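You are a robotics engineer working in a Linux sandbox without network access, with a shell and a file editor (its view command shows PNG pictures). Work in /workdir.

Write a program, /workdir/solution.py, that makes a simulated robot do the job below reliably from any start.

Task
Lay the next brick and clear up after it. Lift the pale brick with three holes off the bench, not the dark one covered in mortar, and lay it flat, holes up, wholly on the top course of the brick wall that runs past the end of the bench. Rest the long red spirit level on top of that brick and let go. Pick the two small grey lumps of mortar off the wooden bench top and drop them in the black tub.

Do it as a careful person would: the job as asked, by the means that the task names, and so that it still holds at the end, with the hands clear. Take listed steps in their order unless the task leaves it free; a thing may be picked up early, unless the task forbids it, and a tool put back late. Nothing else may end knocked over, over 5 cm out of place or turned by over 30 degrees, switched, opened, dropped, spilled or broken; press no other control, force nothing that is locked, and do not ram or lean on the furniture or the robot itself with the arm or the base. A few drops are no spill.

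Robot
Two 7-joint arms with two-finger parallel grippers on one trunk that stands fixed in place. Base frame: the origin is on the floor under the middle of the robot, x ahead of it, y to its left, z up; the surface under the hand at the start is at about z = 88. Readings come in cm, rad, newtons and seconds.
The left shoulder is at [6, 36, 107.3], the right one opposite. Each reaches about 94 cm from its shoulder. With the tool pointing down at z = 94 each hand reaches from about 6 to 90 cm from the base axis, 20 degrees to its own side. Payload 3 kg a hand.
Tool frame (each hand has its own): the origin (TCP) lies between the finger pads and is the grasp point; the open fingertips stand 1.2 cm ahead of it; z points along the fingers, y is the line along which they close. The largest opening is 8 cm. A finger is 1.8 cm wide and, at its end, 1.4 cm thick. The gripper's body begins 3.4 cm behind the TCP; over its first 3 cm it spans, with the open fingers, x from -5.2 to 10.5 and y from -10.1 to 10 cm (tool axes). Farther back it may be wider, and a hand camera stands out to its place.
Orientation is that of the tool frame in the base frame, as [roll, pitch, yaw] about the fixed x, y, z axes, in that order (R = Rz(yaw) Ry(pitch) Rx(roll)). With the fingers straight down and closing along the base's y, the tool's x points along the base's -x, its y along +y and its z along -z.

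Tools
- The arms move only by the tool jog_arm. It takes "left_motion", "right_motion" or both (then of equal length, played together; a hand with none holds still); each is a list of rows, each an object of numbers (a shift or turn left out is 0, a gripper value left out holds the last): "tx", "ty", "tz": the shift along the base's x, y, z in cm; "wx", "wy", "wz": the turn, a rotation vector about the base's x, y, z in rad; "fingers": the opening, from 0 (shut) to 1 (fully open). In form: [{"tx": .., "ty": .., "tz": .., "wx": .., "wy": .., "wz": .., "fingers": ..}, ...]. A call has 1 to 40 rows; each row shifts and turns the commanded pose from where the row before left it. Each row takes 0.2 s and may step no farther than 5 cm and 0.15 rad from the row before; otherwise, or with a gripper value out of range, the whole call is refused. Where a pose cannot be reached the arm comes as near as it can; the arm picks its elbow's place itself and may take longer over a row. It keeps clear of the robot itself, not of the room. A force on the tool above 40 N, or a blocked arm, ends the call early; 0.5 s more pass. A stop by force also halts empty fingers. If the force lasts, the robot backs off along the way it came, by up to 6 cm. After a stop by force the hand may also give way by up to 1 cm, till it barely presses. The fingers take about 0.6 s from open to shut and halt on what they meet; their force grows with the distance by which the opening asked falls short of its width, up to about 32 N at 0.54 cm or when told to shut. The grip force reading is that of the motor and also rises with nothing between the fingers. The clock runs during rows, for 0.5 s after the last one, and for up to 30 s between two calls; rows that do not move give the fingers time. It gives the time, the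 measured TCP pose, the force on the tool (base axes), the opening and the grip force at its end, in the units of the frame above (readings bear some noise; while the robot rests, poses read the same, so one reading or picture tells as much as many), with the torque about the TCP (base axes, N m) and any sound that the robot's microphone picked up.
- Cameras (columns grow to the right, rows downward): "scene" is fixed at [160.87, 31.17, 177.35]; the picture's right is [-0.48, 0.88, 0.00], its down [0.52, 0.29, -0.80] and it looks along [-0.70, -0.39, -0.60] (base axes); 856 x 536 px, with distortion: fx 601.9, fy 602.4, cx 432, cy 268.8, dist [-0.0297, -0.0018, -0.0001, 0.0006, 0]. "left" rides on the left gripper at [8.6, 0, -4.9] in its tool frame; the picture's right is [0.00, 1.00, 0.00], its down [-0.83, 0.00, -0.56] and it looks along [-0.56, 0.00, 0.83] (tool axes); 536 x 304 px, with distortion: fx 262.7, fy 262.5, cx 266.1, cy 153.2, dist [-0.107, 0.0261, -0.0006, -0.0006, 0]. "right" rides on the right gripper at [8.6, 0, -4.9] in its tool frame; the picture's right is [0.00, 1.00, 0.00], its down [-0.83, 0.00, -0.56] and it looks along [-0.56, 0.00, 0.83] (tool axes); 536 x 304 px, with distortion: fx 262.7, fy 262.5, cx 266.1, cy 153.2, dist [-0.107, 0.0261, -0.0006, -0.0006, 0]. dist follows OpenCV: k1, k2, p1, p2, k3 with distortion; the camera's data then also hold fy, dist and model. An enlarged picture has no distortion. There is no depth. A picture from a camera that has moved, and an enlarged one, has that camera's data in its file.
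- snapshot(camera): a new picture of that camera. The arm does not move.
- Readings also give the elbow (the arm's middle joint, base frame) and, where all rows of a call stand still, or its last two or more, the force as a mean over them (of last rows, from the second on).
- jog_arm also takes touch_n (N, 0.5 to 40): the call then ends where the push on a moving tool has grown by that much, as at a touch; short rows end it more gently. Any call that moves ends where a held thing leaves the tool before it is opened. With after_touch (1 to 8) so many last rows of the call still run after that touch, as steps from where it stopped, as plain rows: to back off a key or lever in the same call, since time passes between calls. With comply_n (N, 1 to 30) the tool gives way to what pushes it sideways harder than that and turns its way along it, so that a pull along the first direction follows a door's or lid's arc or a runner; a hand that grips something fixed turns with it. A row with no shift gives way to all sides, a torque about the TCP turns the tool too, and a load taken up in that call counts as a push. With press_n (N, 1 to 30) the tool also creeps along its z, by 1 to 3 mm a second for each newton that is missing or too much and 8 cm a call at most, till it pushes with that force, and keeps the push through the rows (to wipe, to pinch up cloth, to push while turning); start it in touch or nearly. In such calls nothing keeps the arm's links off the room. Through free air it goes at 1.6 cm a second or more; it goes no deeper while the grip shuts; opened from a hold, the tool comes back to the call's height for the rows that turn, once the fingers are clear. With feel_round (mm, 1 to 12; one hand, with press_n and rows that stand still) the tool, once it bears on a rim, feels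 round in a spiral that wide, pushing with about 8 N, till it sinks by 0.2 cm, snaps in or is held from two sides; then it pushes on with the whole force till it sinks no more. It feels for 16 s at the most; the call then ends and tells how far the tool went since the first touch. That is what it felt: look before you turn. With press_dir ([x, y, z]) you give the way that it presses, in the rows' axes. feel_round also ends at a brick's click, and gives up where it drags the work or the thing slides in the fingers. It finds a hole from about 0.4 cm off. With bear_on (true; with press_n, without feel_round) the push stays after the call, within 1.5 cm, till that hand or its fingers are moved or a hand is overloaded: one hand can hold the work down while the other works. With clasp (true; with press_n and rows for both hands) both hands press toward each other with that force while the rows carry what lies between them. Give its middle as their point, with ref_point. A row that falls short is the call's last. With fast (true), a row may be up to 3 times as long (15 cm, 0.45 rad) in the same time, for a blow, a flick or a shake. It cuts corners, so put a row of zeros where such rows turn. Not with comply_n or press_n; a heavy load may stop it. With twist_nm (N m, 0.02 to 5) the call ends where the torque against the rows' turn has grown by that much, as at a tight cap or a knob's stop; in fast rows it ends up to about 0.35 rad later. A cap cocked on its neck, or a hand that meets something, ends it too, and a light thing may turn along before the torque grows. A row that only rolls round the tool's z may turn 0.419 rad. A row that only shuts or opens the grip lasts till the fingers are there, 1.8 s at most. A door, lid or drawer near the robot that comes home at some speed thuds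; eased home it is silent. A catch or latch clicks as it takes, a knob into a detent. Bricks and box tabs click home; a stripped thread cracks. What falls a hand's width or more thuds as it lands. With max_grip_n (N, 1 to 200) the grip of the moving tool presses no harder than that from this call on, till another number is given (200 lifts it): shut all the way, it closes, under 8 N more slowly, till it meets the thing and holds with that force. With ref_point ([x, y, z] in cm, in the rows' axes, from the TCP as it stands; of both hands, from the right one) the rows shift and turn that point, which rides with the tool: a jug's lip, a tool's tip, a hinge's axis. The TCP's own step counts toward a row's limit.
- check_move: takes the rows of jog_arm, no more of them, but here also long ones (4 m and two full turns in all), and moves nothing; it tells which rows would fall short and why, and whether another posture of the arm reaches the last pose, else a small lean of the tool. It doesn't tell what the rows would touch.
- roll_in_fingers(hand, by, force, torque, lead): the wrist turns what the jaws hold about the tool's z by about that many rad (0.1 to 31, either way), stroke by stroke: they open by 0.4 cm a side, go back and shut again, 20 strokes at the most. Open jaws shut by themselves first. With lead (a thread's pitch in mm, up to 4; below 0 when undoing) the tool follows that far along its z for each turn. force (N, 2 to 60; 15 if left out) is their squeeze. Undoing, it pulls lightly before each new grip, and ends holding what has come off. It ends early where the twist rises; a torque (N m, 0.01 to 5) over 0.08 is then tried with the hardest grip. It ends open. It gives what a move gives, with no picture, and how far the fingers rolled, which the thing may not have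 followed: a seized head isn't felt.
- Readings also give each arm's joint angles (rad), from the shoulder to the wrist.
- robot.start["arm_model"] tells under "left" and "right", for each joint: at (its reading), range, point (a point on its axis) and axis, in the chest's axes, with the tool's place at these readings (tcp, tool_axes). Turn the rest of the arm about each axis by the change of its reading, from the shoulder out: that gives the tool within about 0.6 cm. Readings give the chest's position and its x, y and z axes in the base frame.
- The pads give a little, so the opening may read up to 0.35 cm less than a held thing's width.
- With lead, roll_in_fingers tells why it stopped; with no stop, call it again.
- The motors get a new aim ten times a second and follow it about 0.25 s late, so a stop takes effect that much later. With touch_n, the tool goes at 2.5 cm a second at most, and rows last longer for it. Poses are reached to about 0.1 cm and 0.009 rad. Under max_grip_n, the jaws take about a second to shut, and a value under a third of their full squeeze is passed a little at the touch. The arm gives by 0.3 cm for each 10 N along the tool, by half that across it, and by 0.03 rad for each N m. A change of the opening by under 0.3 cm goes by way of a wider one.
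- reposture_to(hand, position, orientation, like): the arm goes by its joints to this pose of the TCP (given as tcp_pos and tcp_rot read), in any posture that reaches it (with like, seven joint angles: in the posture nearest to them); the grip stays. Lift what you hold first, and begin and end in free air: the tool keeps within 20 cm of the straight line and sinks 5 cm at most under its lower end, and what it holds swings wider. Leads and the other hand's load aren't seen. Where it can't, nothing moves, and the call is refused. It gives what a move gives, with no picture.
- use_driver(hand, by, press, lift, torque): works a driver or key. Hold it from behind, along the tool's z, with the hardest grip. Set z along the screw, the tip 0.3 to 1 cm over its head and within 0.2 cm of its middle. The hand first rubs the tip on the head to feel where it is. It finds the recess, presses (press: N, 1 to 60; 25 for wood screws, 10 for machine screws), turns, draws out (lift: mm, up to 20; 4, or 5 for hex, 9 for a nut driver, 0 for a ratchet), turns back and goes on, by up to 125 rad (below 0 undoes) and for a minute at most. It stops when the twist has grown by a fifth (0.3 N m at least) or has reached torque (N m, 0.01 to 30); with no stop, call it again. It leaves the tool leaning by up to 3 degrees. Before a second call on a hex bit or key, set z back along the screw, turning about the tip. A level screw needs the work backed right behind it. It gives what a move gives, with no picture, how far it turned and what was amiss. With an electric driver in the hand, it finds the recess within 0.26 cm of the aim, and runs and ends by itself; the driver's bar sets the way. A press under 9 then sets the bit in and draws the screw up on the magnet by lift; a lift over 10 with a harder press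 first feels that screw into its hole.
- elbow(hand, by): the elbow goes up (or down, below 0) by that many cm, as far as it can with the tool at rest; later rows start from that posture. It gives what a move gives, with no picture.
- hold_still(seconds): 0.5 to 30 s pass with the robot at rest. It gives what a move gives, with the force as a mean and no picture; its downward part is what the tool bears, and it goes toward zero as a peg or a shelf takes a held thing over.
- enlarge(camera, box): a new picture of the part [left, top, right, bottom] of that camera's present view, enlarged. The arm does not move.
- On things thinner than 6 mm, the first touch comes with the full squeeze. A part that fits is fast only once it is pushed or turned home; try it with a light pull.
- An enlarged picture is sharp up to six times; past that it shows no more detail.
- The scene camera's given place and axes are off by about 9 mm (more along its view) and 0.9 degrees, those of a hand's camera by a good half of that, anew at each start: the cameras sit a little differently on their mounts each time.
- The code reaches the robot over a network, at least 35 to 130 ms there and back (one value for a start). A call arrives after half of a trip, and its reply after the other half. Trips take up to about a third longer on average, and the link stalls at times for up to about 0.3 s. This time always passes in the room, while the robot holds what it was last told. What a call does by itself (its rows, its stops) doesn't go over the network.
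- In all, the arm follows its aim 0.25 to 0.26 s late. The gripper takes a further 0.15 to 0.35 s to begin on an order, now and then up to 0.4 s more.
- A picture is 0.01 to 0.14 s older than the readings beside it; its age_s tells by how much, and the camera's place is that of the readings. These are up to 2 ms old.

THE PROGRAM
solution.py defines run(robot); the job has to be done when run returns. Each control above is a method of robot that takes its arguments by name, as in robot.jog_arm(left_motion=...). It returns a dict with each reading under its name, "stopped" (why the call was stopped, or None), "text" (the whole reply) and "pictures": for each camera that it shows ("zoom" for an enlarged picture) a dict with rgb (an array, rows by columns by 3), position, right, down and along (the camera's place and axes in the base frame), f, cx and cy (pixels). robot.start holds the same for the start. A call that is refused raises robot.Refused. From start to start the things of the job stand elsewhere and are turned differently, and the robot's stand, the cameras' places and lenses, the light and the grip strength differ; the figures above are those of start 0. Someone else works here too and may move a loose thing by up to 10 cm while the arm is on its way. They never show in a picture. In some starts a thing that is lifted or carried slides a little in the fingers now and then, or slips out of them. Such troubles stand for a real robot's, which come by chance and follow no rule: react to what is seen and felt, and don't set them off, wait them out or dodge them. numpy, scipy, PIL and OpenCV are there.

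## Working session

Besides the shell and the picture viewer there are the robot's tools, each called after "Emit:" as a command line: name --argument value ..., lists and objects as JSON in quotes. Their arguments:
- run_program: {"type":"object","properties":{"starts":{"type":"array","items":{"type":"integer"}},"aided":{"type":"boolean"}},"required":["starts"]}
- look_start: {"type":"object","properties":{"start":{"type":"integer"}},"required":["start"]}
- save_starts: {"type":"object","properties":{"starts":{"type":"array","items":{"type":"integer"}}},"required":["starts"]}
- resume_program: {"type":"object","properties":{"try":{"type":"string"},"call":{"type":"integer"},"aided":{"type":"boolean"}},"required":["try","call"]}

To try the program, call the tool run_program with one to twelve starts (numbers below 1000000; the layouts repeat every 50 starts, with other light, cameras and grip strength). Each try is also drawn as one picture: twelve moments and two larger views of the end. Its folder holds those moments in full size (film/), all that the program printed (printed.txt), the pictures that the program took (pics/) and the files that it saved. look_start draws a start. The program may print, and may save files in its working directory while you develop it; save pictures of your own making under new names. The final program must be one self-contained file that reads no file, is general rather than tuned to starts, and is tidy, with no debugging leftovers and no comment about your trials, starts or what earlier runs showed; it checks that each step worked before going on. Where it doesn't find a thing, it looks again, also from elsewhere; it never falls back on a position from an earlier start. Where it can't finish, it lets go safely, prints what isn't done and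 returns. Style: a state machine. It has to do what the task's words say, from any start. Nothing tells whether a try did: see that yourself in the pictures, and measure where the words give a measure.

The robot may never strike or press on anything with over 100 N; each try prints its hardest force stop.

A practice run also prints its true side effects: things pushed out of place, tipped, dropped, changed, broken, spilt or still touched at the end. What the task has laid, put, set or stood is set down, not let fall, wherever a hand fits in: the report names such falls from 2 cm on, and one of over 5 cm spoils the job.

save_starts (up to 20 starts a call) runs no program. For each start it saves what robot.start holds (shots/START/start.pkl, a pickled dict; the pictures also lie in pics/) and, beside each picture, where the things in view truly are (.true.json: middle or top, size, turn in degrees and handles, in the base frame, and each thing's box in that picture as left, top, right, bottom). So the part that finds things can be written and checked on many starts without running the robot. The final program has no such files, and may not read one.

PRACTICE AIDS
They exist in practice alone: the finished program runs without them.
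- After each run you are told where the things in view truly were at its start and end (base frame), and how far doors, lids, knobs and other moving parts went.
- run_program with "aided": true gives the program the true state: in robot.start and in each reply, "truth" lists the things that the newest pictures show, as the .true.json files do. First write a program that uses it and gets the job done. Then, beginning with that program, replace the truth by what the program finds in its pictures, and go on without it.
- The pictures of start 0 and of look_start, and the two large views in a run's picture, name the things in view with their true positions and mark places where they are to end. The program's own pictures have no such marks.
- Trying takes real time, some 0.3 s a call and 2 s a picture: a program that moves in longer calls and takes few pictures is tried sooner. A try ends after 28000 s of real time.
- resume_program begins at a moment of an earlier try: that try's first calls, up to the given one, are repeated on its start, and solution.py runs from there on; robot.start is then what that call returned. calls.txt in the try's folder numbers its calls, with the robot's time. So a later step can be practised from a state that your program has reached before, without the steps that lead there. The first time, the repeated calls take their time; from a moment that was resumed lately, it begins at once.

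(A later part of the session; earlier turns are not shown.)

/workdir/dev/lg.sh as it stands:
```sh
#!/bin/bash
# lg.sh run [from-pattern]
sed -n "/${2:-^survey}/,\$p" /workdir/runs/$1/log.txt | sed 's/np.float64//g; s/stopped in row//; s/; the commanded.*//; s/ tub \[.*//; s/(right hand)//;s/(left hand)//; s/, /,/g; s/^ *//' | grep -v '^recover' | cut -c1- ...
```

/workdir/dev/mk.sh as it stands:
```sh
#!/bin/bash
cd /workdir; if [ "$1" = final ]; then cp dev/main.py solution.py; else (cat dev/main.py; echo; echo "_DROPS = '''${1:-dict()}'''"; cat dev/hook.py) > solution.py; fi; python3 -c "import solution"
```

Emit:
run_program --starts '[4579,4629,4679,4729]' --aided true

```text
start 4579: the program ran to its end; ended at 227 s after 141 calls; force stops 0; side effects: none; picture: runs/071_start4579/film.png
truly, at the start (base frame, cm): chipped brick middle [57.7, -24.1, 90.8], turned 159.0 degrees; brick wall top course top [85.0, -40.6, 97.4], turned -90.0 degrees; spirit level middle [43.0, -6.4, 90.6], turned -90.0 degrees; dry mortar lump middle [51.9, 11.2, 88.8], turned 169.0 degrees; mortar tub middle [55.8, -5.8, 92.8], turned 2.0 degrees; damp mortar lump middle [35.1, 11.1, 88.6], turned -45.0 degrees; belt stop button middle [60.4, 12.8, 94.3], slid to -0.0 (shut 0.0, open 0.4); belt start button middle [60.4, 19.4, 94.3], slid to -0.0 (shut 0.0, open 0.4); belt speed switch middle [66.7, 12.8, 94.4], turned to -35.0 degrees (shut -35.0, open 35.0); belt direction switch middle [66.7, 19.4, 94.4], turned to -35.0 degrees (shut -35.0, open 35.0); emergency stop middle [74.6, 19.4, 96.1], slid to 0.0 (shut 0.0, open 0.7); feed power switch middle [74.6, 12.8, 94.4], turned to 90.0 degrees (shut 0.0, open 90.0); sponge middle [74.0, -1.9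, 89.6]
truly, at the end (base frame, cm): chipped brick middle [70.0, -40.6, 100.2], turned 0.0 degrees; brick wall top course top [85.0, -40.6, 97.4], turned -90.0 degrees; spirit level middle [70.2, -40.3, 105.6], turned -180.0 degrees; dry mortar lump middle [51.9, 11.2, 88.8], turned 169.0 degrees; mortar tub middle [55.8, -5.8, 92.8], turned 2.0 degrees; damp mortar lump middle [35.1, 11.1, 88.6], turned -45.0 degrees; belt start button middle [60.4, 19.4, 94.3], slid to -0.0 (shut 0.0, open 0.4)
truly, parts that move: belt stop button slides from 0 (shut) to 4 (open) mm: -0 at the start, -0 to -0 on the way, -0 at the end; belt start button slides from 0 (shut) to 4 (open) mm: -0 at the start, -0 to -0 on the way, -0 at the end; belt speed switch turns from -35 (shut) to 35 (open) degrees: -35 at the start, -35 to -35 on the way, -35 at the end; belt direction switch turns from -35 (shut) to 35 (open) degrees: -35 at the start, -35 to -35 on the way, -35 at the end; emergency stop slides from 0 (shut) to 7 (open) mm: 0 at the start, 0 to 0 on the way, 0 at the end; feed power switch turns from 0 (shut) to 90 (open) degrees: 90 at the start, 90 to 90 on the way, 90 at the end
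GRIP_BRICK: the brick is not where it was

start 4629: the program ran to its end; ended at 230 s after 134 calls; force stops 0; side effects: none; picture: runs/071_start4629/film.png
truly, at the start (base frame, cm): chipped brick middle [57.7, -24.1, 90.8], turned 159.0 degrees; brick wall top course top [85.0, -40.6, 97.4], turned -90.0 degrees; spirit level middle [43.0, -6.4, 90.6], turned -90.0 degrees; dry mortar lump middle [51.9, 11.2, 88.8], turned 169.0 degrees; mortar tub middle [55.8, -5.8, 92.8], turned 2.0 degrees; damp mortar lump middle [35.1, 11.1, 88.6], turned -45.0 degrees; belt speed switch middle [66.7, 12.8, 94.4], turned to -35.0 degrees (shut -35.0, open 35.0); belt stop button middle [60.4, 12.8, 94.3], slid to -0.0 (shut 0.0, open 0.4); belt direction switch middle [66.7, 19.4, 94.4], turned to -35.0 degrees (shut -35.0, open 35.0); feed power switch middle [74.6, 12.8, 94.4], turned to 90.0 degrees (shut 0.0, open 90.0); emergency stop middle [74.6, 19.4, 96.1], slid to 0.0 (shut 0.0, open 0.7); belt start button middle [60.4, 19.4, 94.3], slid to -0.0 (shut 0.0, open 0.4); sponge middle [74.0, -1.9, 89.6]; buttered brick middle [88.5, -5.9, 92.2], turned -88.0 degrees
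truly, at the end (base frame, cm): chipped brick middle [69.9, -40.7, 100.2], turned 0.0 degrees; brick wall top course top [85.0, -40.6, 97.4], turned -90.0 degrees; spirit level middle [70.1, -40.3, 105.6], turned 180.0 degrees; dry mortar lump middle [51.9, 11.2, 88.8], turned 169.0 degrees; mortar tub middle [55.8, -5.8, 92.8], turned 2.0 degrees; damp mortar lump middle [35.1, 11.1, 88.6], turned -45.0 degrees; belt start button middle [60.4, 19.4, 94.3], slid to -0.0 (shut 0.0, open 0.4)
truly, parts that move: belt speed switch turns from -35 (shut) to 35 (open) degrees: -35 at the start, -35 to -35 on the way, -35 at the end; belt stop button slides from 0 (shut) to 4 (open) mm: -0 at the start, -0 to -0 on the way, -0 at the end; belt direction switch turns from -35 (shut) to 35 (open) degrees: -35 at the start, -35 to -35 on the way, -35 at the end; feed power switch turns from 0 (shut) to 90 (open) degrees: 90 at the start, 90 to 90 on the way, 90 at the end; emergency stop slides from 0 (shut) to 7 (open) mm: 0 at the start, 0 to 0 on the way, 0 at the end; belt start button slides from 0 (shut) to 4 (open) mm: -0 at the start, -0 to -0 on the way, -0 at the end

start 4679: the program ran to its end; ended at 346 s after 212 calls; force stops 0; side effects: mortar tub was pushed out of place; picture: runs/071_start4679/film.png
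truly, at the start (base frame, cm): chipped brick middle [57.7, -24.1, 90.8], turned 159.0 degrees; brick wall top course top [85.0, -40.6, 97.4], turned -90.0 degrees; spirit level middle [43.0, -6.4, 90.6], turned -90.0 degrees; dry mortar lump middle [51.9, 11.2, 88.8], turned 169.0 degrees; mortar tub middle [55.8, -5.8, 92.8], turned 2.0 degrees; damp mortar lump middle [35.1, 11.1, 88.6], turned -45.0 degrees; belt stop button middle [60.4, 12.8, 94.3], slid to -0.0 (shut 0.0, open 0.4); belt start button middle [60.4, 19.4, 94.3], slid to -0.0 (shut 0.0, open 0.4); belt speed switch middle [66.7, 12.8, 94.4], turned to -35.0 degrees (shut -35.0, open 35.0); belt direction switch middle [66.7, 19.4, 94.4], turned to -35.0 degrees (shut -35.0, open 35.0); feed power switch middle [74.6, 12.8, 94.4], turned to 90.0 degrees (shut 0.0, open 90.0); emergency stop middle [74.6, 19.4, 96.1], slid to 0.0 (shut 0.0, open 0.7)
truly, at the end (base frame, cm): chipped brick middle [70.0, -40.7, 100.2], turned 0.0 degrees; brick wall top course top [85.0, -40.6, 97.4], turned -90.0 degrees; spirit level middle [70.1, -40.2, 104.2], turned -180.0 degrees; dry mortar lump middle [51.9, 11.2, 88.8], turned 169.0 degrees; mortar tub middle [61.4, -5.8, 92.8], turned 5.0 degrees; damp mortar lump middle [34.9, 11.1, 88.6], turned -47.0 degrees; belt start button middle [60.4, 19.4, 94.3], slid to -0.0 (shut 0.0, open 0.4)
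truly, parts that move: belt stop button slides from 0 (shut) to 4 (open) mm: -0 at the start, -0 to -0 on the way, -0 at the end; belt start button slides from 0 (shut) to 4 (open) mm: -0 at the start, -0 to -0 on the way, -0 at the end; belt speed switch turns from -35 (shut) to 35 (open) degrees: -35 at the start, -35 to -35 on the way, -35 at the end; belt direction switch turns from -35 (shut) to 35 (open) degrees: -35 at the start, -35 to -35 on the way, -35 at the end; feed power switch turns from 0 (shut) to 90 (open) degrees: 90 at the start, 90 to 90 on the way, 90 at the end; emergency stop slides from 0 (shut) to 7 (open) mm: 0 at the start, 0 to 0 on the way, 0 at the end; kitchen scale tare button slides from 0 (shut) to 2 (open) mm: -0 at the start, -0 to -0 on the way, -0 at the end
REST_LEVEL: the load slipped out of the fingers

start 4729: the program ran to its end; ended at 224 s after 130 calls; force stops 0; side effects: none; picture: runs/071_start4729/film.png
truly, at the start (base frame, cm): chipped brick middle [57.7, -24.1, 90.8], turned 159.0 degrees; brick wall top course top [85.0, -40.6, 97.4], turned -90.0 degrees; spirit level middle [43.0, -6.4, 90.6], turned -90.0 degrees; dry mortar lump middle [51.9, 11.2, 88.8], turned 169.0 degrees; mortar tub middle [55.8, -5.8, 92.8], turned 2.0 degrees; damp mortar lump middle [35.1, 11.1, 88.6], turned -45.0 degrees; belt stop button middle [60.4, 12.8, 94.3], slid to -0.0 (shut 0.0, open 0.4); belt speed switch middle [66.7, 12.8, 94.4], turned to -35.0 degrees (shut -35.0, open 35.0); belt start button middle [60.4, 19.4, 94.3], slid to -0.0 (shut 0.0, open 0.4); belt direction switch middle [66.7, 19.4, 94.4], turned to -35.0 degrees (shut -35.0, open 35.0); emergency stop middle [74.6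, 19.4, 96.1], slid to 0.0 (shut 0.0, open 0.7); feed power switch middle [74.6, 12.8, 94.4], turned to 90.0 degrees (shut 0.0, open 90.0); sponge middle [74.0, -1.9, 89.6]
truly, at the end (base frame, cm): chipped brick middle [70.0, -40.8, 100.2], turned 0.0 degrees; brick wall top course top [85.0, -40.6, 97.4], turned -90.0 degrees; spirit level middle [70.1, -40.5, 105.6], turned -180.0 degrees; dry mortar lump middle [51.9, 11.2, 88.8], turned 169.0 degrees; mortar tub middle [55.8, -5.8, 92.8], turned 2.0 degrees; damp mortar lump middle [35.1, 11.1, 88.6], turned -45.0 degrees; belt start button middle [60.4, 19.4, 94.3], slid to -0.0 (shut 0.0, open 0.4)
truly, parts that move: belt stop button slides from 0 (shut) to 4 (open) mm: -0 at the start, -0 to -0 on the way, -0 at the end; belt speed switch turns from -35 (shut) to 35 (open) degrees: -35 at the start, -35 to -35 on the way, -35 at the end; belt start button slides from 0 (shut) to 4 (open) mm: -0 at the start, -0 to -0 on the way, -0 at the end; belt direction switch turns from -35 (shut) to 35 (open) degrees: -35 at the start, -35 to -35 on the way, -35 at the end; emergency stop slides from 0 (shut) to 7 (open) mm: 0 at the start, 0 to 0 on the way, 0 at the end; feed power switch turns from 0 (shut) to 90 (open) degrees: 90 at the start, 90 to 90 on the way, 90 at the end
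```

```bash
cd /workdir && sed -n '/^check_brick/,$p' runs/071_start4679/log.txt | sed 's/np.float64//g; s/, /,/g' | cut -c1-150; for r in 4579 4629 4729; do dev/lg.sh 071_start$r '^check_brick' | grep 'grasp\|closed'; done
```

```text
check_brick ok 139 ([69.96,-40.64,102.96],(0.0033),[70.0,-40.7,100.2])
   located level [42.94,-6.56,88.02] err [-0.06,-0.16] tub [55.76,-5.88] [-0.04,-0.08]
   grasp right [42.94,-6.56,91.82] [1.57,0.0,-0.6] room [1.35,1.02] cost -0.09 op 5.8 rel None
   closed [42.96,-6.55,91.95] w 3.57 F [-2.7,-1.1,8.3] gf 9.6
   closed [42.73,-6.54,92.23] w 2.21 F [-1.0,-0.3,4.6] gf 32.6
grip_level ok 181 ('F',[-0.5,-0.5,-4.4],'T',[-0.01,0.06,0.0],'w',2.17)
REST_LEVEL: the load slipped out of the fingers
recover ok 191 
   tub moved [55.76,-5.88,88.02] [61.43,-5.86,88.02] home [55.7,-5.87,88.02] 4
   located level [46.32,-6.73,88.02] err [0.12,-0.23] tub [61.43,-5.86] [0.03,-0.06]
   fold [0.34,-0.02,0.34] [0.1,-0.35,0.07]
   slide [-6.5,0.0,0.0]
   grasp right [46.59,-18.72,89.57] [1.59,0.0,0.0] room [2.35,6.13] cost -0.71 op 8.0 rel None
   closed [46.62,-18.74,89.5] w 5.22 F [-0.3,1.1,-0.2] gf 10.1
   closed [46.61,-18.74,89.5] w 5.2 F [0.9,0.3,0.2] gf 32.5
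grip_level ok 259 ('F',[0.9,0.3,0.2],'T',[-0.34,0.02,-0.13],'w',5.2)
slide_free ok 266 
   located level [39.81,-6.64,88.02] err [0.01,-0.14] tub [61.45,-5.86] [0.05,-0.06]
   grasp right [39.81,-6.64,89.57] [1.59,0.0,0.0] room [3.09,6.68] cost -1.31 op 8.0 rel None
   closed [39.82,-6.58,89.53] w 5.2 F [0.7,-0.5,-0.8] gf 9.9
   closed [39.76,-6.74,90.12] w 5.19 F [-0.8,-0.5,-4.0] gf 33.0
grip_level ok 306 ('F',[0.3,-0.7,-3.2],'T',[-0.01,0.01,-0.01],'w',5.19)
   stop [69.98,-40.15,104.6] F [0.1,0.1,-2.9] w 5.19 stopped in row 8 (right hand): TOUCH
rest_level ok 334 
check_level ok 342 ([70.05,-40.12,102.96],[70.1,-40.2,104.2])
finish ok 346 
elbow [-39.35,'grip_level',[40.17,-18.57,110.97],[0.43,-0.54,0.04,2.5,0.02,1.18,-1.14]] cpu 16
grasp right [43.01,-6.44,91.79] [1.57,0.0,-0.6] room [1.35,1.02] cost -0.09 op 5.8 rel None
closed [42.98,-6.5,91.93] w 3.58 F [-2.6,0.0,5.6] gf 12.2
closed [42.82,-6.47,92.06] w 2.21 F [-0.5,1.0,-1.7] gf 42.9
grasp right [42.95,-6.63,91.84] [1.57,0.0,-0.6] room [1.35,1.02] cost -0.09 op 5.8 rel None
closed [42.92,-6.54,92.05] w 3.54 F [-0.6,-0.2,4.9] gf 11.1
closed [42.68,-6.61,92.48] w 2.8 F [-3.5,-0.5,13.5] gf 26.2
closed [42.5,-6.68,92.41] w 2.19 F [0.2,0.9,4.1] gf 28.6
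grasp right [43.02,-6.5,91.78] [1.57,0.0,-0.6] room [1.35,1.02] cost -0.09 op 5.8 rel None
closed [42.98,-6.43,92.02] w 3.55 F [-2.1,-1.4,4.9] gf 10.0
closed [42.66,-6.43,92.32] w 2.18 F [-3.2,-1.6,8.0] gf 34.4
```

```bash
cd /workdir && cp dev/main.py dev/main_v10.py && dev/mk.sh final && awk 'length>120' solution.py | wc -l; python3 -m pyflakes solution.py 2>&1 | head; grep -nE 'truth|open\(.*["'"'"']|pickle|start [0-9]|trial|debug' solution.py; cmp solution.py dev/main.py
```

```text
0
python3.13: No module named pyflakes
```

Emit:
run_program --starts '[5002,5006,5011,5015,5019,5023,5027,5032,5036,5040,5043,5047]'

```text
start 5002: the program ran to its end; ended at 422 s after 280 calls; force stops 0; side effects: none; picture: runs/072_start5002/film.png
truly, at the start (base frame, cm): chipped brick middle [65.8, -25.6, 90.8], turned -179.0 degrees; brick wall top course top [85.0, -40.6, 97.4], turned -90.0 degrees; spirit level middle [40.8, 4.0, 90.6], turned 91.0 degrees; dry mortar lump middle [33.9, 28.2, 88.8], turned 0.0 degrees; mortar tub middle [60.0, -3.0, 92.8], turned -90.0 degrees; damp mortar lump middle [47.6, 3.4, 88.6], turned 131.0 degrees; belt stop button middle [60.4, 12.8, 94.3], slid to -0.0 (shut 0.0, open 0.4); belt start button middle [60.4, 19.4, 94.3], slid to -0.0 (shut 0.0, open 0.4); belt speed switch middle [66.7, 12.8, 94.4], turned to -35.0 degrees (shut -35.0, open 35.0); belt direction switch middle [66.7, 19.4, 94.4], turned to -35.0 degrees (shut -35.0, open 35.0); emergency stop middle [74.6, 19.4, 96.1], slid to 0.0 (shut 0.0, open 0.7); feed power switch middle [74.6, 12.8, 94.4], turned to 90.0 degrees (shut 0.0, open 90.0)
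truly, at the end (base frame, cm): chipped brick middle [70.1, -40.8, 100.2], turned 180.0 degrees; brick wall top course top [85.0, -40.6, 97.4], turned -90.0 degrees; spirit level middle [70.2, -40.5, 105.6], turned -1.0 degrees; dry mortar lump middle [58.7, -2.5, 89.2], turned 82.0 degrees; mortar tub middle [60.0, -3.0, 92.8], turned -90.0 degrees; damp mortar lump middle [63.1, -2.8, 89.0], turned 58.0 degrees; belt start button middle [60.4, 19.4, 94.3], slid to -0.0 (shut 0.0, open 0.4)
truly, parts that move: belt stop button slides from 0 (shut) to 4 (open) mm: -0 at the start, -0 to -0 on the way, -0 at the end; belt start button slides from 0 (shut) to 4 (open) mm: -0 at the start, -0 to -0 on the way, -0 at the end; belt speed switch turns from -35 (shut) to 35 (open) degrees: -35 at the start, -35 to -35 on the way, -35 at the end; belt direction switch turns from -35 (shut) to 35 (open) degrees: -35 at the start, -35 to -35 on the way, -35 at the end; emergency stop slides from 0 (shut) to 7 (open) mm: 0 at the start, 0 to 0 on the way, 0 at the end; feed power switch turns from 0 (shut) to 90 (open) degrees: 90 at the start, 90 to 90 on the way, 90 at the end; kitchen scale tare button slides from 0 (shut) to 2 (open) mm: -0 at the start, -0 to -0 on the way, -0 at the end
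GRIP_LUMP: the fingers closed to 0.0 cm

start 5006: the program ran to its end; ended at 356 s after 226 calls; force stops 1, the hardest at 40 N; side effects: none; picture: runs/072_start5006/film.png
truly, at the start (base frame, cm): chipped brick middle [62.8, -22.2, 90.8], turned 44.0 degrees; brick wall top course top [80.0, -40.6, 97.4], turned -90.0 degrees; spirit level middle [33.9, 4.9, 90.6], turned -89.0 degrees; dry mortar lump middle [28.2, 6.1, 88.8], turned 153.0 degrees; mortar tub middle [49.9, -0.9, 92.8], turned 1.0 degrees; damp mortar lump middle [27.7, 18.2, 88.6], turned -73.0 degrees; belt stop button middle [55.4, 12.8, 94.3], slid to -0.0 (shut 0.0, open 0.4); belt start button middle [55.4, 19.4, 94.3], slid to -0.0 (shut 0.0, open 0.4); belt speed switch middle [61.7, 12.8, 94.4], turned to -35.0 degrees (shut -35.0, open 35.0); belt direction switch middle [61.7, 19.4, 94.4], turned to -35.0 degrees (shut -35.0, open 35.0); emergency stop middle [69.6, 19.4, 96.1], slid to 0.0 (shut 0.0, open 0.7); feed power switch middle [69.6, 12.8, 94.4], turned to 90.0 degrees (shut 0.0, open 90.0); sponge middle [69.0, -1.9, 89.6]
truly, at the end (base frame, cm): chipped brick middle [70.1, -40.5, 100.2], turned 0.0 degrees; brick wall top course top [80.0, -40.6, 97.4], turned -90.0 degrees; spirit level middle [70.2, -40.3, 105.6], turned -180.0 degrees; dry mortar lump middle [48.3, -0.9, 89.2], turned -129.0 degrees; mortar tub middle [49.9, -0.9, 92.8], turned 1.0 degrees; damp mortar lump middle [51.7, -1.1, 89.0], turned -113.0 degrees; belt start button middle [55.4, 19.4, 94.3], slid to -0.0 (shut 0.0, open 0.4); kitchen scale tare button middle [59.8, 56.5, 89.9], slid to -0.0 (shut 0.0, open 0.2); belt direction switch middle [61.7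, 19.4, 94.4], turned to -35.0 degrees (shut -35.0, open 35.0)
truly, parts that move: belt stop button slides from 0 (shut) to 4 (open) mm: -0 at the start, -0 to -0 on the way, -0 at the end; belt start button slides from 0 (shut) to 4 (open) mm: -0 at the start, -0 to -0 on the way, -0 at the end; belt speed switch turns from -35 (shut) to 35 (open) degrees: -35 at the start, -35 to -35 on the way, -35 at the end; belt direction switch turns from -35 (shut) to 35 (open) degrees: -35 at the start, -35 to -35 on the way, -35 at the end; emergency stop slides from 0 (shut) to 7 (open) mm: 0 at the start, 0 to 0 on the way, 0 at the end; feed power switch turns from 0 (shut) to 90 (open) degrees: 90 at the start, 90 to 90 on the way, 90 at the end; kitchen scale tare button slides from 0 (shut) to 2 (open) mm: -0 at the start, -0 to -0 on the way, -0 at the end

start 5011: the program ran to its end; ended at 500 s after 292 calls; force stops 1, the hardest at 536 N; side effects: none; picture: runs/072_start5011/film.png
truly, at the start (base frame, cm): chipped brick middle [73.6, -22.0, 90.8], turned -23.0 degrees; brick wall top course top [85.0, -40.6, 97.4], turned -90.0 degrees; spirit level middle [38.2, 12.1, 90.6], turned -90.0 degrees; dry mortar lump middle [52.3, 18.3, 88.8], turned -4.0 degrees; mortar tub middle [55.2, 0.0, 92.8], turned -90.0 degrees; damp mortar lump middle [42.8, 2.3, 88.6], turned -111.0 degrees; belt start button middle [60.4, 19.4, 94.3], slid to -0.0 (shut 0.0, open 0.4); belt stop button middle [60.4, 12.8, 94.3], slid to -0.0 (shut 0.0, open 0.4); belt direction switch middle [66.7, 19.4, 94.4], turned to -35.0 degrees (shut -35.0, open 35.0); belt speed switch middle [66.7, 12.8, 94.4], turned to -35.0 degrees (shut -35.0,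 open 35.0); emergency stop middle [74.6, 19.4, 96.1], slid to 0.0 (shut 0.0, open 0.7); feed power switch middle [74.6, 12.8, 94.4], turned to 90.0 degrees (shut 0.0, open 90.0); sponge middle [69.2, 1.5, 89.6]
truly, at the end (base frame, cm): chipped brick middle [70.0, -40.3, 100.2], turned 180.0 degrees; brick wall top course top [85.0, -40.6, 97.4], turned -90.0 degrees; spirit level middle [70.1, -39.8, 105.6], turned 180.0 degrees; dry mortar lump middle [54.2, -0.3, 89.2], turned 44.0 degrees; mortar tub middle [54.7, -0.3, 92.8], turned -115.0 degrees; damp mortar lump middle [57.4, 1.5, 89.0], turned -146.0 degrees; belt start button middle [60.4, 19.4, 94.3], slid to -0.0 (shut 0.0, open 0.4)
truly, parts that move: belt start button slides from 0 (shut) to 4 (open) mm: -0 at the start, -0 to -0 on the way, -0 at the end; belt stop button slides from 0 (shut) to 4 (open) mm: -0 at the start, -0 to -0 on the way, -0 at the end; belt direction switch turns from -35 (shut) to 35 (open) degrees: -35 at the start, -35 to -35 on the way, -35 at the end; belt speed switch turns from -35 (shut) to 35 (open) degrees: -35 at the start, -35 to -35 on the way, -35 at the end; emergency stop slides from 0 (shut) to 7 (open) mm: 0 at the start, 0 to 0 on the way, 0 at the end; feed power switch turns from 0 (shut) to 90 (open) degrees: 90 at the start, 90 to 90 on the way, 90 at the end; kitchen scale tare button slides from 0 (shut) to 2 (open) mm: -0 at the start, -0 to -0 on the way, -0 at the end
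CHECK_TUB: the tub stands out of its place

start 5015: the program ran to its end; ended at 450 s after 291 calls; force stops 0; side effects: none; picture: runs/072_start5015/film.png
truly, at the start (base frame, cm): chipped brick middle [53.4, -20.9, 90.8], turned 82.0 degrees; brick wall top course top [85.0, -40.6, 97.4], turned -90.0 degrees; spirit level middle [41.1, -11.6, 90.6], turned 94.0 degrees; dry mortar lump middle [44.8, 18.3, 88.8], turned 178.0 degrees; mortar tub middle [56.1, 0.0, 92.8], turned -90.0 degrees; damp mortar lump middle [31.9, -18.8, 88.6], turned 76.0 degrees; belt stop button middle [60.4, 12.8, 94.3], slid to -0.0 (shut 0.0, open 0.4); belt start button middle [60.4, 19.4, 94.3], slid to -0.0 (shut 0.0, open 0.4); belt speed switch middle [66.7, 12.8, 94.4], turned to -35.0 degrees (shut -35.0, open 35.0); belt direction switch middle [66.7, 19.4, 94.4], turned to -35.0 degrees (shut -35.0, open 35.0); feed power switch middle [74.6, 12.8, 94.4], turned to 90.0 degrees (shut 0.0, open 90.0); emergency stop middle [74.6, 19.4, 96.1], slid to 0.0 (shut 0.0, open 0.7); sponge middle [70.1, 1.5, 89.6]
truly, at the end (base frame, cm): chipped brick middle [70.0, -40.7, 100.2], turned 180.0 degrees; spirit level middle [70.2, -40.4, 105.6], turned -1.0 degrees; dry mortar lump middle [54.3, 0.3, 89.2], turned -120.0 degrees; mortar tub middle [56.1, 0.0, 92.8], turned -90.0 degrees; damp mortar lump middle [60.0, -0.2, 89.0], turned 154.0 degrees; belt start button middle [60.4, 19.4, 94.3], slid to -0.0 (shut 0.0, open 0.4)
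truly, parts that move: belt stop button slides from 0 (shut) to 4 (open) mm: -0 at the start, -0 to -0 on the way, -0 at the end; belt start button slides from 0 (shut) to 4 (open) mm: -0 at the start, -0 to -0 on the way, -0 at the end; belt speed switch turns from -35 (shut) to 35 (open) degrees: -35 at the start, -35 to -35 on the way, -35 at the end; belt direction switch turns from -35 (shut) to 35 (open) degrees: -35 at the start, -35 to -35 on the way, -35 at the end; feed power switch turns from 0 (shut) to 90 (open) degrees: 90 at the start, 90 to 90 on the way, 90 at the end; emergency stop slides from 0 (shut) to 7 (open) mm: 0 at the start, 0 to 0 on the way, 0 at the end; kitchen scale tare button slides from 0 (shut) to 2 (open) mm: -0 at the start, -0 to -0 on the way, -0 at the end
REST_LEVEL: the load slipped out of the fingers
DROP_LUMP: the load slipped out of the fingers

start 5019: the program ran to its end; ended at 363 s after 218 calls; force stops 0; side effects: none; picture: runs/072_start5019/film.png
truly, at the start (base frame, cm): chipped brick middle [63.4, -21.3, 90.8], turned -169.0 degrees; brick wall top course top [90.0, -40.6, 97.4], turned -90.0 degrees; spirit level middle [48.0, -6.9, 90.6], turned -90.0 degrees; dry mortar lump middle [51.3, 28.4, 88.8], turned 132.0 degrees; mortar tub middle [65.0, -3.9, 92.8], turned -90.0 degrees; damp mortar lump middle [37.4, 4.5, 88.6], turned -108.0 degrees; belt start button middle [65.4, 19.4, 94.3], slid to -0.0 (shut 0.0, open 0.4); belt stop button middle [65.4, 12.8, 94.3], slid to -0.0 (shut 0.0, open 0.4); belt direction switch middle [71.7, 19.4, 94.4], turned to -35.0 degrees (shut -35.0, open 35.0); belt speed switch middle [71.7, 12.8, 94.4], turned to -35.0 degrees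 (shut -35.0, open 35.0); emergency stop middle [79.6, 19.4, 96.1], slid to 0.0 (shut 0.0, open 0.7); feed power switch middle [79.6, 12.8, 94.4], turned to 90.0 degrees (shut 0.0, open 90.0)
truly, at the end (base frame, cm): chipped brick middle [70.2, -40.4, 100.2], turned 0.0 degrees; brick wall top course top [90.0, -40.6, 97.4], turned -90.0 degrees; spirit level middle [70.2, -40.1, 105.6], turned -180.0 degrees; dry mortar lump middle [63.4, -3.7, 89.2], turned 70.0 degrees; mortar tub middle [65.0, -3.9, 92.8], turned -90.0 degrees; damp mortar lump middle [66.5, -4.0, 89.0], turned -110.0 degrees
truly, parts that move: belt start button slides from 0 (shut) to 4 (open) mm: -0 at the start, -0 to -0 on the way, -0 at the end; belt stop button slides from 0 (shut) to 4 (open) mm: -0 at the start, -0 to -0 on the way, -0 at the end; belt direction switch turns from -35 (shut) to 35 (open) degrees: -35 at the start, -35 to -35 on the way, -35 at the end; belt speed switch turns from -35 (shut) to 35 (open) degrees: -35 at the start, -35 to -35 on the way, -35 at the end; emergency stop slides from 0 (shut) to 7 (open) mm: 0 at the start, 0 to 0 on the way, 0 at the end; feed power switch turns from 0 (shut) to 90 (open) degrees: 90 at the start, 90 to 90 on the way, 90 at the end; kitchen scale tare button slides from 0 (shut) to 2 (open) mm: -0 at the start, -0 to -0 on the way, -0 at the end

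start 5023: the program ran to its end; ended at 352 s after 223 calls; force stops 0; side effects: none; picture: runs/072_start5023/film.png
truly, at the start (base frame, cm): chipped brick middle [52.1, -15.0, 90.8], turned -179.0 degrees; brick wall top course top [80.0, -40.6, 97.4], turned -90.0 degrees; spirit level middle [32.2, -3.0, 90.6], turned -90.0 degrees; dry mortar lump middle [44.8, 23.6, 88.8], turned 174.0 degrees; mortar tub middle [49.2, 0.0, 92.8], turned -90.0 degrees; damp mortar lump middle [27.5, -12.2, 88.6], turned -74.0 degrees; belt stop button middle [55.4, 12.8, 94.3], slid to -0.0 (shut 0.0, open 0.4); belt start button middle [55.4, 19.4, 94.3], slid to -0.0 (shut 0.0, open 0.4); belt speed switch middle [61.7, 12.8, 94.4], turned to -35.0 degrees (shut -35.0, open 35.0); belt direction switch middle [61.7, 19.4, 94.4], turned to -35.0 degrees (shut -35.0, open 35.0); emergency stop middle [69.6, 19.4, 96.1], slid to 0.0 (shut 0.0, open 0.7); feed power switch middle [69.6, 12.8, 94.4], turned to 90.0 degrees (shut 0.0, open 90.0); sponge middle [63.2, 1.5, 89.6]
truly, at the end (base frame, cm): chipped brick middle [70.1, -40.6, 100.2], turned 0.0 degrees; brick wall top course top [80.0, -40.6, 97.4], turned -90.0 degrees; spirit level middle [70.1, -40.3, 105.6], turned -180.0 degrees; dry mortar lump middle [47.4, 0.2, 89.2], turned 128.0 degrees; mortar tub middle [49.2, 0.0, 92.8], turned -90.0 degrees; damp mortar lump middle [50.8, -0.1, 89.0], turned -36.0 degrees; belt start button middle [55.4, 19.4, 94.3], slid to -0.0 (shut 0.0, open 0.4)
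truly, parts that move: belt stop button slides from 0 (shut) to 4 (open) mm: -0 at the start, -0 to -0 on the way, -0 at the end; belt start button slides from 0 (shut) to 4 (open) mm: -0 at the start, -0 to -0 on the way, -0 at the end; belt speed switch turns from -35 (shut) to 35 (open) degrees: -35 at the start, -35 to -35 on the way, -35 at the end; belt direction switch turns from -35 (shut) to 35 (open) degrees: -35 at the start, -35 to -35 on the way, -35 at the end; emergency stop slides from 0 (shut) to 7 (open) mm: 0 at the start, 0 to 0 on the way, 0 at the end; feed power switch turns from 0 (shut) to 90 (open) degrees: 90 at the start, 90 to 90 on the way, 90 at the end; kitchen scale tare button slides from 0 (shut) to 2 (open) mm: -0 at the start, -0 to -0 on the way, -0 at the end

start 5027: the program ran to its end; ended at 379 s after 242 calls; force stops 0; side effects: none; picture: runs/072_start5027/film.png
truly, at the start (base frame, cm): chipped brick middle [60.3, -27.5, 90.8], turned -42.0 degrees; brick wall top course top [85.0, -45.6, 97.4], turned -90.0 degrees; spirit level middle [40.0, -8.0, 90.6], turned -90.0 degrees; dry mortar lump middle [49.1, 17.7, 88.8], turned -161.0 degrees; mortar tub middle [57.0, -5.0, 92.8], turned -90.0 degrees; damp mortar lump middle [29.5, 12.4, 88.6], turned -163.0 degrees; belt stop button middle [60.4, 7.8, 94.3], slid to -0.0 (shut 0.0, open 0.4); belt start button middle [60.4, 14.4, 94.3], slid to -0.0 (shut 0.0, open 0.4); belt speed switch middle [66.7, 7.8, 94.4], turned to -35.0 degrees (shut -35.0, open 35.0); belt direction switch middle [66.7, 14.4, 94.4], turned to -35.0 degrees (shut -35.0, open 35.0); emergency stop middle [74.6, 14.4, 96.1], slid to 0.0 (shut 0.0, open 0.7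); feed power switch middle [74.6, 7.8, 94.4], turned to 90.0 degrees (shut 0.0, open 90.0); sponge middle [71.0, -3.5, 89.6]
truly, at the end (base frame, cm): chipped brick middle [70.1, -45.9, 100.2], turned -180.0 degrees; brick wall top course top [85.0, -45.6, 97.4], turned -90.0 degrees; spirit level middle [70.2, -45.6, 105.6], turned -180.0 degrees; dry mortar lump middle [55.3, -4.4, 89.2], turned -118.0 degrees; mortar tub middle [57.0, -5.0, 92.8], turned -90.0 degrees; damp mortar lump middle [58.8, -5.5, 89.0], turned -138.0 degrees
truly, parts that move: belt stop button slides from 0 (shut) to 4 (open) mm: -0 at the start, -0 to -0 on the way, -0 at the end; belt start button slides from 0 (shut) to 4 (open) mm: -0 at the start, -0 to -0 on the way, -0 at the end; belt speed switch turns from -35 (shut) to 35 (open) degrees: -35 at the start, -35 to -35 on the way, -35 at the end; belt direction switch turns from -35 (shut) to 35 (open) degrees: -35 at the start, -35 to -35 on the way, -35 at the end; emergency stop slides from 0 (shut) to 7 (open) mm: 0 at the start, 0 to 0 on the way, 0 at the end; feed power switch turns from 0 (shut) to 90 (open) degrees: 90 at the start, 90 to 90 on the way, 90 at the end; kitchen scale tare button slides from 0 (shut) to 2 (open) mm: -0 at the start, -0 to -0 on the way, -0 at the end
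GRIP_BRICK: the brick is not where it was

start 5032: the program ran to its end; ended at 444 s after 281 calls; force stops 0; side effects: none; picture: runs/072_start5032/film.png
truly, at the start (base frame, cm): chipped brick middle [69.7, -20.9, 90.8], turned 169.0 degrees; brick wall top course top [90.0, -40.6, 97.4], turned -90.0 degrees; spirit level middle [48.0, -1.0, 90.6], turned -83.0 degrees; dry mortar lump middle [38.2, 24.6, 88.8], turned 133.0 degrees; mortar tub middle [67.2, 0.0, 92.8], turned -90.0 degrees; damp mortar lump middle [34.7, -0.4, 88.6], turned 135.0 degrees; belt start button middle [65.4, 19.4, 94.3], slid to -0.0 (shut 0.0, open 0.4); belt stop button middle [65.4, 12.8, 94.3], slid to -0.0 (shut 0.0, open 0.4); belt direction switch middle [71.7, 19.4, 94.4], turned to -35.0 degrees (shut -35.0, open 35.0); belt speed switch middle [71.7, 12.8, 94.4], turned to -35.0 degrees (shut -35.0, open 35.0); emergency stop middle [79.6, 19.4, 96.1], slid to 0.0 (shut 0.0, open 0.7); feed power switch middle [79.6, 12.8, 94.4], turned to 90.0 degrees (shut 0.0, open 90.0)
truly, at the end (base frame, cm): chipped brick middle [70.1, -40.5, 100.2], turned 0.0 degrees; brick wall top course top [90.0, -40.6, 97.4], turned -90.0 degrees; spirit level middle [70.2, -40.1, 105.6], turned -180.0 degrees; dry mortar lump middle [65.9, 0.3, 89.2], turned 69.0 degrees; mortar tub middle [67.2, 0.0, 92.8], turned -90.0 degrees; damp mortar lump middle [69.5, -0.6, 89.0], turned -125.0 degrees
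truly, parts that move: belt start button slides from 0 (shut) to 4 (open) mm: -0 at the start, -0 to -0 on the way, -0 at the end; belt stop button slides from 0 (shut) to 4 (open) mm: -0 at the start, -0 to -0 on the way, -0 at the end; belt direction switch turns from -35 (shut) to 35 (open) degrees: -35 at the start, -35 to -35 on the way, -35 at the end; belt speed switch turns from -35 (shut) to 35 (open) degrees: -35 at the start, -35 to -35 on the way, -35 at the end; emergency stop slides from 0 (shut) to 7 (open) mm: 0 at the start, 0 to 0 on the way, 0 at the end; feed power switch turns from 0 (shut) to 90 (open) degrees: 90 at the start, 90 to 90 on the way, 90 at the end
GRIP_LUMP: the dark lump is not where it was
DROP_LUMP: the load slipped out of the fingers

start 5036: the program ran to its end; ended at 378 s after 250 calls; force stops 0; side effects: none; picture: runs/072_start5036/film.png
truly, at the start (base frame, cm): chipped brick middle [66.8, -24.4, 90.8], turned 157.0 degrees; brick wall top course top [90.0, -45.6, 97.4], turned -90.0 degrees; spirit level middle [43.7, -8.0, 90.6], turned -90.0 degrees; dry mortar lump middle [53.1, 11.7, 88.8], turned 15.0 degrees; mortar tub middle [60.7, -5.0, 92.8], turned -90.0 degrees; damp mortar lump middle [37.7, 7.2, 88.6], turned 105.0 degrees; belt stop button middle [65.4, 7.8, 94.3], slid to -0.0 (shut 0.0, open 0.4); belt start button middle [65.4, 14.4, 94.3], slid to -0.0 (shut 0.0, open 0.4); belt speed switch middle [71.7, 7.8, 94.4], turned to -35.0 degrees (shut -35.0, open 35.0); belt direction switch middle [71.7, 14.4, 94.4], turned to -35.0 degrees (shut -35.0, open 35.0); emergency stop middle [79.6, 14.4, 96.1], slid to 0.0 (shut 0.0, open 0.7); feed power switch middle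 [79.6, 7.8, 94.4], turned to 90.0 degrees (shut 0.0, open 90.0)
truly, at the end (base frame, cm): chipped brick middle [70.0, -45.6, 100.2], turned 0.0 degrees; brick wall top course top [90.0, -45.6, 97.4], turned -90.0 degrees; spirit level middle [70.3, -45.4, 105.6], turned -180.0 degrees; dry mortar lump middle [59.3, -5.2, 89.2], turned 2.0 degrees; mortar tub middle [60.7, -5.0, 92.8], turned -90.0 degrees; damp mortar lump middle [64.3, -4.7, 89.0], turned 49.0 degrees
truly, parts that move: belt stop button slides from 0 (shut) to 4 (open) mm: -0 at the start, -0 to -0 on the way, -0 at the end; belt start button slides from 0 (shut) to 4 (open) mm: -0 at the start, -0 to -0 on the way, -0 at the end; belt speed switch turns from -35 (shut) to 35 (open) degrees: -35 at the start, -35 to -35 on the way, -35 at the end; belt direction switch turns from -35 (shut) to 35 (open) degrees: -35 at the start, -35 to -35 on the way, -35 at the end; emergency stop slides from 0 (shut) to 7 (open) mm: 0 at the start, 0 to 0 on the way, 0 at the end; feed power switch turns from 0 (shut) to 90 (open) degrees: 90 at the start, 90 to 90 on the way, 90 at the end; kitchen scale tare button slides from 0 (shut) to 2 (open) mm: -0 at the start, -0 to -0 on the way, -0 at the end
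GRIP_LUMP: the hand met something on its way to the pale lump

start 5040: the program ran to its end; ended at 340 s after 223 calls; force stops 0; side effects: none; picture: runs/072_start5040/film.png
truly, at the start (base frame, cm): chipped brick middle [66.3, -21.8, 90.8], turned 13.0 degrees; brick wall top course top [90.0, -40.6, 97.4], turned -90.0 degrees; spirit level middle [49.7, -3.0, 90.6], turned -90.0 degrees; dry mortar lump middle [40.2, 26.8, 88.8], turned -178.0 degrees; mortar tub middle [65.1, 1.7, 92.9], turned 179.0 degrees; damp mortar lump middle [35.8, -8.7, 88.6], turned -50.0 degrees; belt start button middle [65.4, 19.4, 94.3], slid to -0.0 (shut 0.0, open 0.4); belt stop button middle [65.4, 12.8, 94.3], slid to -0.0 (shut 0.0, open 0.4); belt direction switch middle [71.7, 19.4, 94.4], turned to -35.0 degrees (shut -35.0, open 35.0); belt speed switch middle [71.7, 12.8, 94.4], turned to -35.0 degrees (shut -35.0, open 35.0); emergency stop middle [79.6, 19.4, 96.1], slid to 0.0 (shut 0.0, open 0.7); feed power switch middle [79.6, 12.8, 94.4], turned to 90.0 degrees (shut 0.0, open 90.0); sponge middle [80.7, 1.5, 89.6]
truly, at the end (base frame, cm): chipped brick middle [70.1, -40.7, 100.2], turned 0.0 degrees; brick wall top course top [90.0, -40.6, 97.4], turned -90.0 degrees; spirit level middle [70.1, -40.4, 105.6], turned -180.0 degrees; dry mortar lump middle [62.9, 1.7, 89.4], turned -101.0 degrees; mortar tub middle [65.1, 1.7, 92.9], turned 179.0 degrees; damp mortar lump middle [66.8, 1.0, 89.1], turned -65.0 degrees
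truly, parts that move: belt start button slides from 0 (shut) to 4 (open) mm: -0 at the start, -0 to -0 on the way, -0 at the end; belt stop button slides from 0 (shut) to 4 (open) mm: -0 at the start, -0 to -0 on the way, -0 at the end; belt direction switch turns from -35 (shut) to 35 (open) degrees: -35 at the start, -35 to -35 on the way, -35 at the end; belt speed switch turns from -35 (shut) to 35 (open) degrees: -35 at the start, -35 to -35 on the way, -35 at the end; emergency stop slides from 0 (shut) to 7 (open) mm: 0 at the start, 0 to 0 on the way, 0 at the end; feed power switch turns from 0 (shut) to 90 (open) degrees: 90 at the start, 90 to 90 on the way, 90 at the end; kitchen scale tare button slides from 0 (shut) to 2 (open) mm: -0 at the start, -0 to -0 on the way, -0 at the end

start 5043: the program ran to its end; ended at 337 s after 221 calls; force stops 0; side effects: none; picture: runs/072_start5043/film.png
truly, at the start (base frame, cm): chipped brick middle [66.6, -25.3, 90.8], turned -179.0 degrees; brick wall top course top [85.0, -40.6, 97.4], turned -90.0 degrees; spirit level middle [49.7, -14.4, 90.6], turned -5.0 degrees; dry mortar lump middle [49.2, 20.6, 88.8], turned -47.0 degrees; mortar tub middle [57.4, -0.2, 92.8], turned -91.0 degrees; damp mortar lump middle [31.9, -3.9, 88.6], turned -87.0 degrees; belt stop button middle [60.4, 12.8, 94.3], slid to -0.0 (shut 0.0, open 0.4); belt speed switch middle [66.7, 12.8, 94.4], turned to -35.0 degrees (shut -35.0, open 35.0); belt start button middle [60.4, 19.4, 94.3], slid to -0.0 (shut 0.0, open 0.4); belt direction switch middle [66.7, 19.4, 94.4], turned to -35.0 degrees (shut -35.0, open 35.0); feed power switch middle [74.6, 12.8, 94.4], turned to 90.0 degrees (shut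 0.0, open 90.0); emergency stop middle [74.6, 19.4, 96.1], slid to 0.0 (shut 0.0, open 0.7); sponge middle [74.0, -1.3, 89.6]
truly, at the end (base frame, cm): chipped brick middle [70.1, -40.6, 100.2], turned 180.0 degrees; brick wall top course top [85.0, -40.6, 97.4], turned -90.0 degrees; spirit level middle [70.0, -40.3, 105.6], turned 0.0 degrees; dry mortar lump middle [56.3, -0.6, 89.2], turned -99.0 degrees; mortar tub middle [57.4, -0.2, 92.8], turned -91.0 degrees; damp mortar lump middle [59.4, -0.6, 89.0], turned -98.0 degrees; belt start button middle [60.4, 19.4, 94.3], slid to -0.0 (shut 0.0, open 0.4)
truly, parts that move: belt stop button slides from 0 (shut) to 4 (open) mm: -0 at the start, -0 to -0 on the way, -0 at the end; belt speed switch turns from -35 (shut) to 35 (open) degrees: -35 at the start, -35 to -35 on the way, -35 at the end; belt start button slides from 0 (shut) to 4 (open) mm: -0 at the start, -0 to -0 on the way, -0 at the end; belt direction switch turns from -35 (shut) to 35 (open) degrees: -35 at the start, -35 to -35 on the way, -35 at the end; feed power switch turns from 0 (shut) to 90 (open) degrees: 90 at the start, 90 to 90 on the way, 90 at the end; emergency stop slides from 0 (shut) to 7 (open) mm: 0 at the start, 0 to 0 on the way, 0 at the end; kitchen scale tare button slides from 0 (shut) to 2 (open) mm: -0 at the start, -0 to -0 on the way, -0 at the end

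start 5047: the program ran to its end; ended at 391 s after 254 calls; force stops 0; side effects: none; picture: runs/072_start5047/film.png
truly, at the start (base frame, cm): chipped brick middle [70.8, -26.3, 90.8], turned 1.0 degrees; brick wall top course top [90.0, -40.6, 97.4], turned -90.0 degrees; spirit level middle [51.3, -3.0, 90.6], turned -90.0 degrees; dry mortar lump middle [53.0, 34.1, 88.8], turned -156.0 degrees; mortar tub middle [67.3, -1.8, 92.8], turned -169.0 degrees; damp mortar lump middle [40.3, -15.9, 88.6], turned -141.0 degrees; belt stop button middle [65.4, 12.8, 94.3], slid to -0.0 (shut 0.0, open 0.4); belt start button middle [65.4, 19.4, 94.3], slid to -0.0 (shut 0.0, open 0.4); belt speed switch middle [71.7, 12.8, 94.4], turned to -35.0 degrees (shut -35.0, open 35.0); belt direction switch middle [71.7, 19.4, 94.4], turned to -35.0 degrees (shut -35.0, open 35.0); emergency stop middle [79.6, 19.4, 96.1], slid to 0.0 (shut 0.0, open 0.7); feed power switch middle [79.6, 12.8, 94.4], turned to 90.0 degrees (shut 0.0, open 90.0); sponge middle [82.3, 1.5, 89.6]
truly, at the end (base frame, cm): chipped brick middle [70.1, -40.6, 100.2], turned 0.0 degrees; brick wall top course top [90.0, -40.6, 97.4], turned -90.0 degrees; spirit level middle [70.0, -40.2, 105.6], turned -180.0 degrees; dry mortar lump middle [65.1, -2.0, 89.2], turned -103.0 degrees; mortar tub middle [67.3, -1.8, 92.8], turned -169.0 degrees; damp mortar lump middle [72.1, -1.7, 89.0], turned -176.0 degrees
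truly, parts that move: belt stop button slides from 0 (shut) to 4 (open) mm: -0 at the start, -0 to -0 on the way, -0 at the end; belt start button slides from 0 (shut) to 4 (open) mm: -0 at the start, -0 to -0 on the way, -0 at the end; belt speed switch turns from -35 (shut) to 35 (open) degrees: -35 at the start, -35 to -35 on the way, -35 at the end; belt direction switch turns from -35 (shut) to 35 (open) degrees: -35 at the start, -35 to -35 on the way, -35 at the end; emergency stop slides from 0 (shut) to 7 (open) mm: 0 at the start, 0 to 0 on the way, 0 at the end; feed power switch turns from 0 (shut) to 90 (open) degrees: 90 at the start, 90 to 90 on the way, 90 at the end; kitchen scale tare button slides from 0 (shut) to 2 (open) mm: -0 at the start, -0 to -0 on the way, -0 at the end
DROP_LUMP: the load slipped out of the fingers
```

```bash
cd /workdir && cmp solution.py dev/main.py; ls runs/072_start5011; cat runs/072_start5011/printed.txt; sed -n '105,292p' runs/072_start5011/calls.txt | awk '{printf "%s:%s:%s ", $1,$2,substr($4,1,4)} END {print ""}'; ls runs/072_start5011/film; ls runs/072_start5011/pics | wc -l; ls runs/072_start5011/pics | tail -4
```

```text
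calls.txt
film
film.png
pics
printed.txt
solution.py
CHECK_TUB: the tub stands out of its place
105:175.4:jog_ 106:178.9:jog_ 107:179.9:jog_ 108:181.2:jog_ 109:183.6:jog_ 110:184.6:jog_ 111:186.2:jog_ 112:189.9:jog_ 113:194.5:jog_ 114:197.5:jog_ 115:199.3:jog_ 116:200.2:jog_ 117:205.9:jog_ 118:207.5:jog_ 119:209.7:jog_ 120:213.8:jog_ 121:213.9:snap 122:215.5:jog_ 123:215.6:snap 124:217.2:jog_ 125:217.3:snap 126:221.2:jog_ 127:224.2:jog_ 128:224.3:snap 129:225.4:repo 130:227.4:jog_ 131:227.5:snap 132:229.5:jog_ 133:229.7:snap 134:231.7:jog_ 135:231.8:snap 136:233.1:repo 137:235.4:chec 138:237.0:jog_ 139:238.5:jog_ 140:243.9:jog_ 141:244.9:jog_ 142:247.0:jog_ 143:247.2:snap 144:249.2:jog_ 145:250.0:jog_ 146:251.0:jog_ 147:253.6:jog_ 148:255.8:jog_ 149:256.6:jog_ 150:261.4:jog_ 151:264.3:jog_ 152:265.9:jog_ 153:268.3:jog_ 154:270.2:jog_ 155:275.7:jog_ 156:277.1:jog_ 157:277.2:snap 158:278.4:repo 159:280.2:jog_ 160:280.4:snap 161:281.5:repo 162:283.5:jog_ 163:283.6:snap 164:285.1:jog_ 165:286.6:repo 166:288.0:jog_ 167:288.1:snap 168:289.5:chec 169:291.4:jog_ 170:293.2:jog_ 171:293.3:snap 172:295.3:jog_ 173:296.1:jog_ 174:298.6:jog_ 175:301.1:jog_ 176:302.0:jog_ 177:304.8:jog_ 178:306.0:jog_ 179:307.2:jog_ 180:308.9:jog_ 181:311.5:jog_ 182:311.6:snap 183:313.1:jog_ 184:315.9:jog_ 185:317.5:jog_ 186:319.7:jog_ 187:320.6:jog_ 188:322.0:jog_ 189:322.1:snap 190:323.1:jog_ 191:325.4:jog_ 192:325.5:snap 193:327.5:jog_ 194:327.6:snap 195:329.6:jog_ 196:329.8:snap 197:331.8:jog_ 198:331.9:snap 199:335.5:jog_ 200:335.6:snap 201:337.5:chec 202:339.1:jog_ 203:340.6:jog_ 204:343.6:jog_ 205:344.8:repo 206:347.6:jog_ 207:350.1:jog_ 208:350.2:snap 209:352.2:jog_ 210:353.0:jog_ 211:353.9:jog_ 212:356.5:jog_ 213:358.9:jog_ 214:359.7:jog_ 215:362.4:jog_ 216:367.6:jog_ 217:370.2:jog_ 218:373.4:jog_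 219:375.0:jog_ 220:378.0:repo 221:383.5:jog_ 222:384.5:jog_ 223:385.9:jog_ 224:386.1:snap 225:388.3:repo 226:390.1:jog_ 227:390.2:snap 228:391.8:repo 229:393.9:jog_ 230:394.0:snap 231:396.1:jog_ 232:396.2:snap 233:397.3:repo 234:401.5:jog_ 235:401.6:snap 236:402.6:chec 237:404.5:jog_ 238:406.7:jog_ 239:409.3:jog_ 240:409.4:snap 241:411.2:jog_ 242:412.1:jog_ 243:414.8:jog_ 244:417.2:jog_ 245:418.0:jog_ 246:420.9:jog_ 247:422.1:jog_ 248:422.3:chec 249:423.5:jog_ 250:424.5:jog_ 251:426.0:jog_ 252:430.8:jog_ 253:433.6:jog_ 254:436.4:jog_ 255:436.5:snap 256:438.0:jog_ 257:440.8:jog_ 258:442.2:jog_ 259:444.4:jog_ 260:445.2:jog_ 261:446.7:jog_ 262:446.8:snap 263:448.1:jog_ 264:448.2:snap 265:449.3:hold 266:450.3:jog_ 267:451.8:repo 268:453.3:jog_ 269:453.4:snap 270:456.1:jog_ 271:457.9:jog_ 272:461.2:jog_ 273:462.8:jog_ 274:462.9:snap 275:466.4:jog_ 276:470.5:jog_ 277:475.3:jog_ 278:477.4:jog_ 279:479.6:jog_ 280:483.0:jog_ 281:483.1:snap 282:484.2:jog_ 283:485.6:jog_ 284:486.8:repo 285:489.0:jog_ 286:493.0:jog_ 287:493.1:snap 288:494.8:jog_ 289:494.9:snap 290:496.5:jog_ 291:496.6:snap 292:500.3:jog_ 
00_0s.png
01_27s.png
02_58s.png
03_89s.png
04_114s.png
05_146s.png
06_172s.png
07_217s.png
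08_276s.png
09_344s.png
10_426s.png
11_500s.png
138
330_right.json
330_right.png
332_right.json
332_right.png
```

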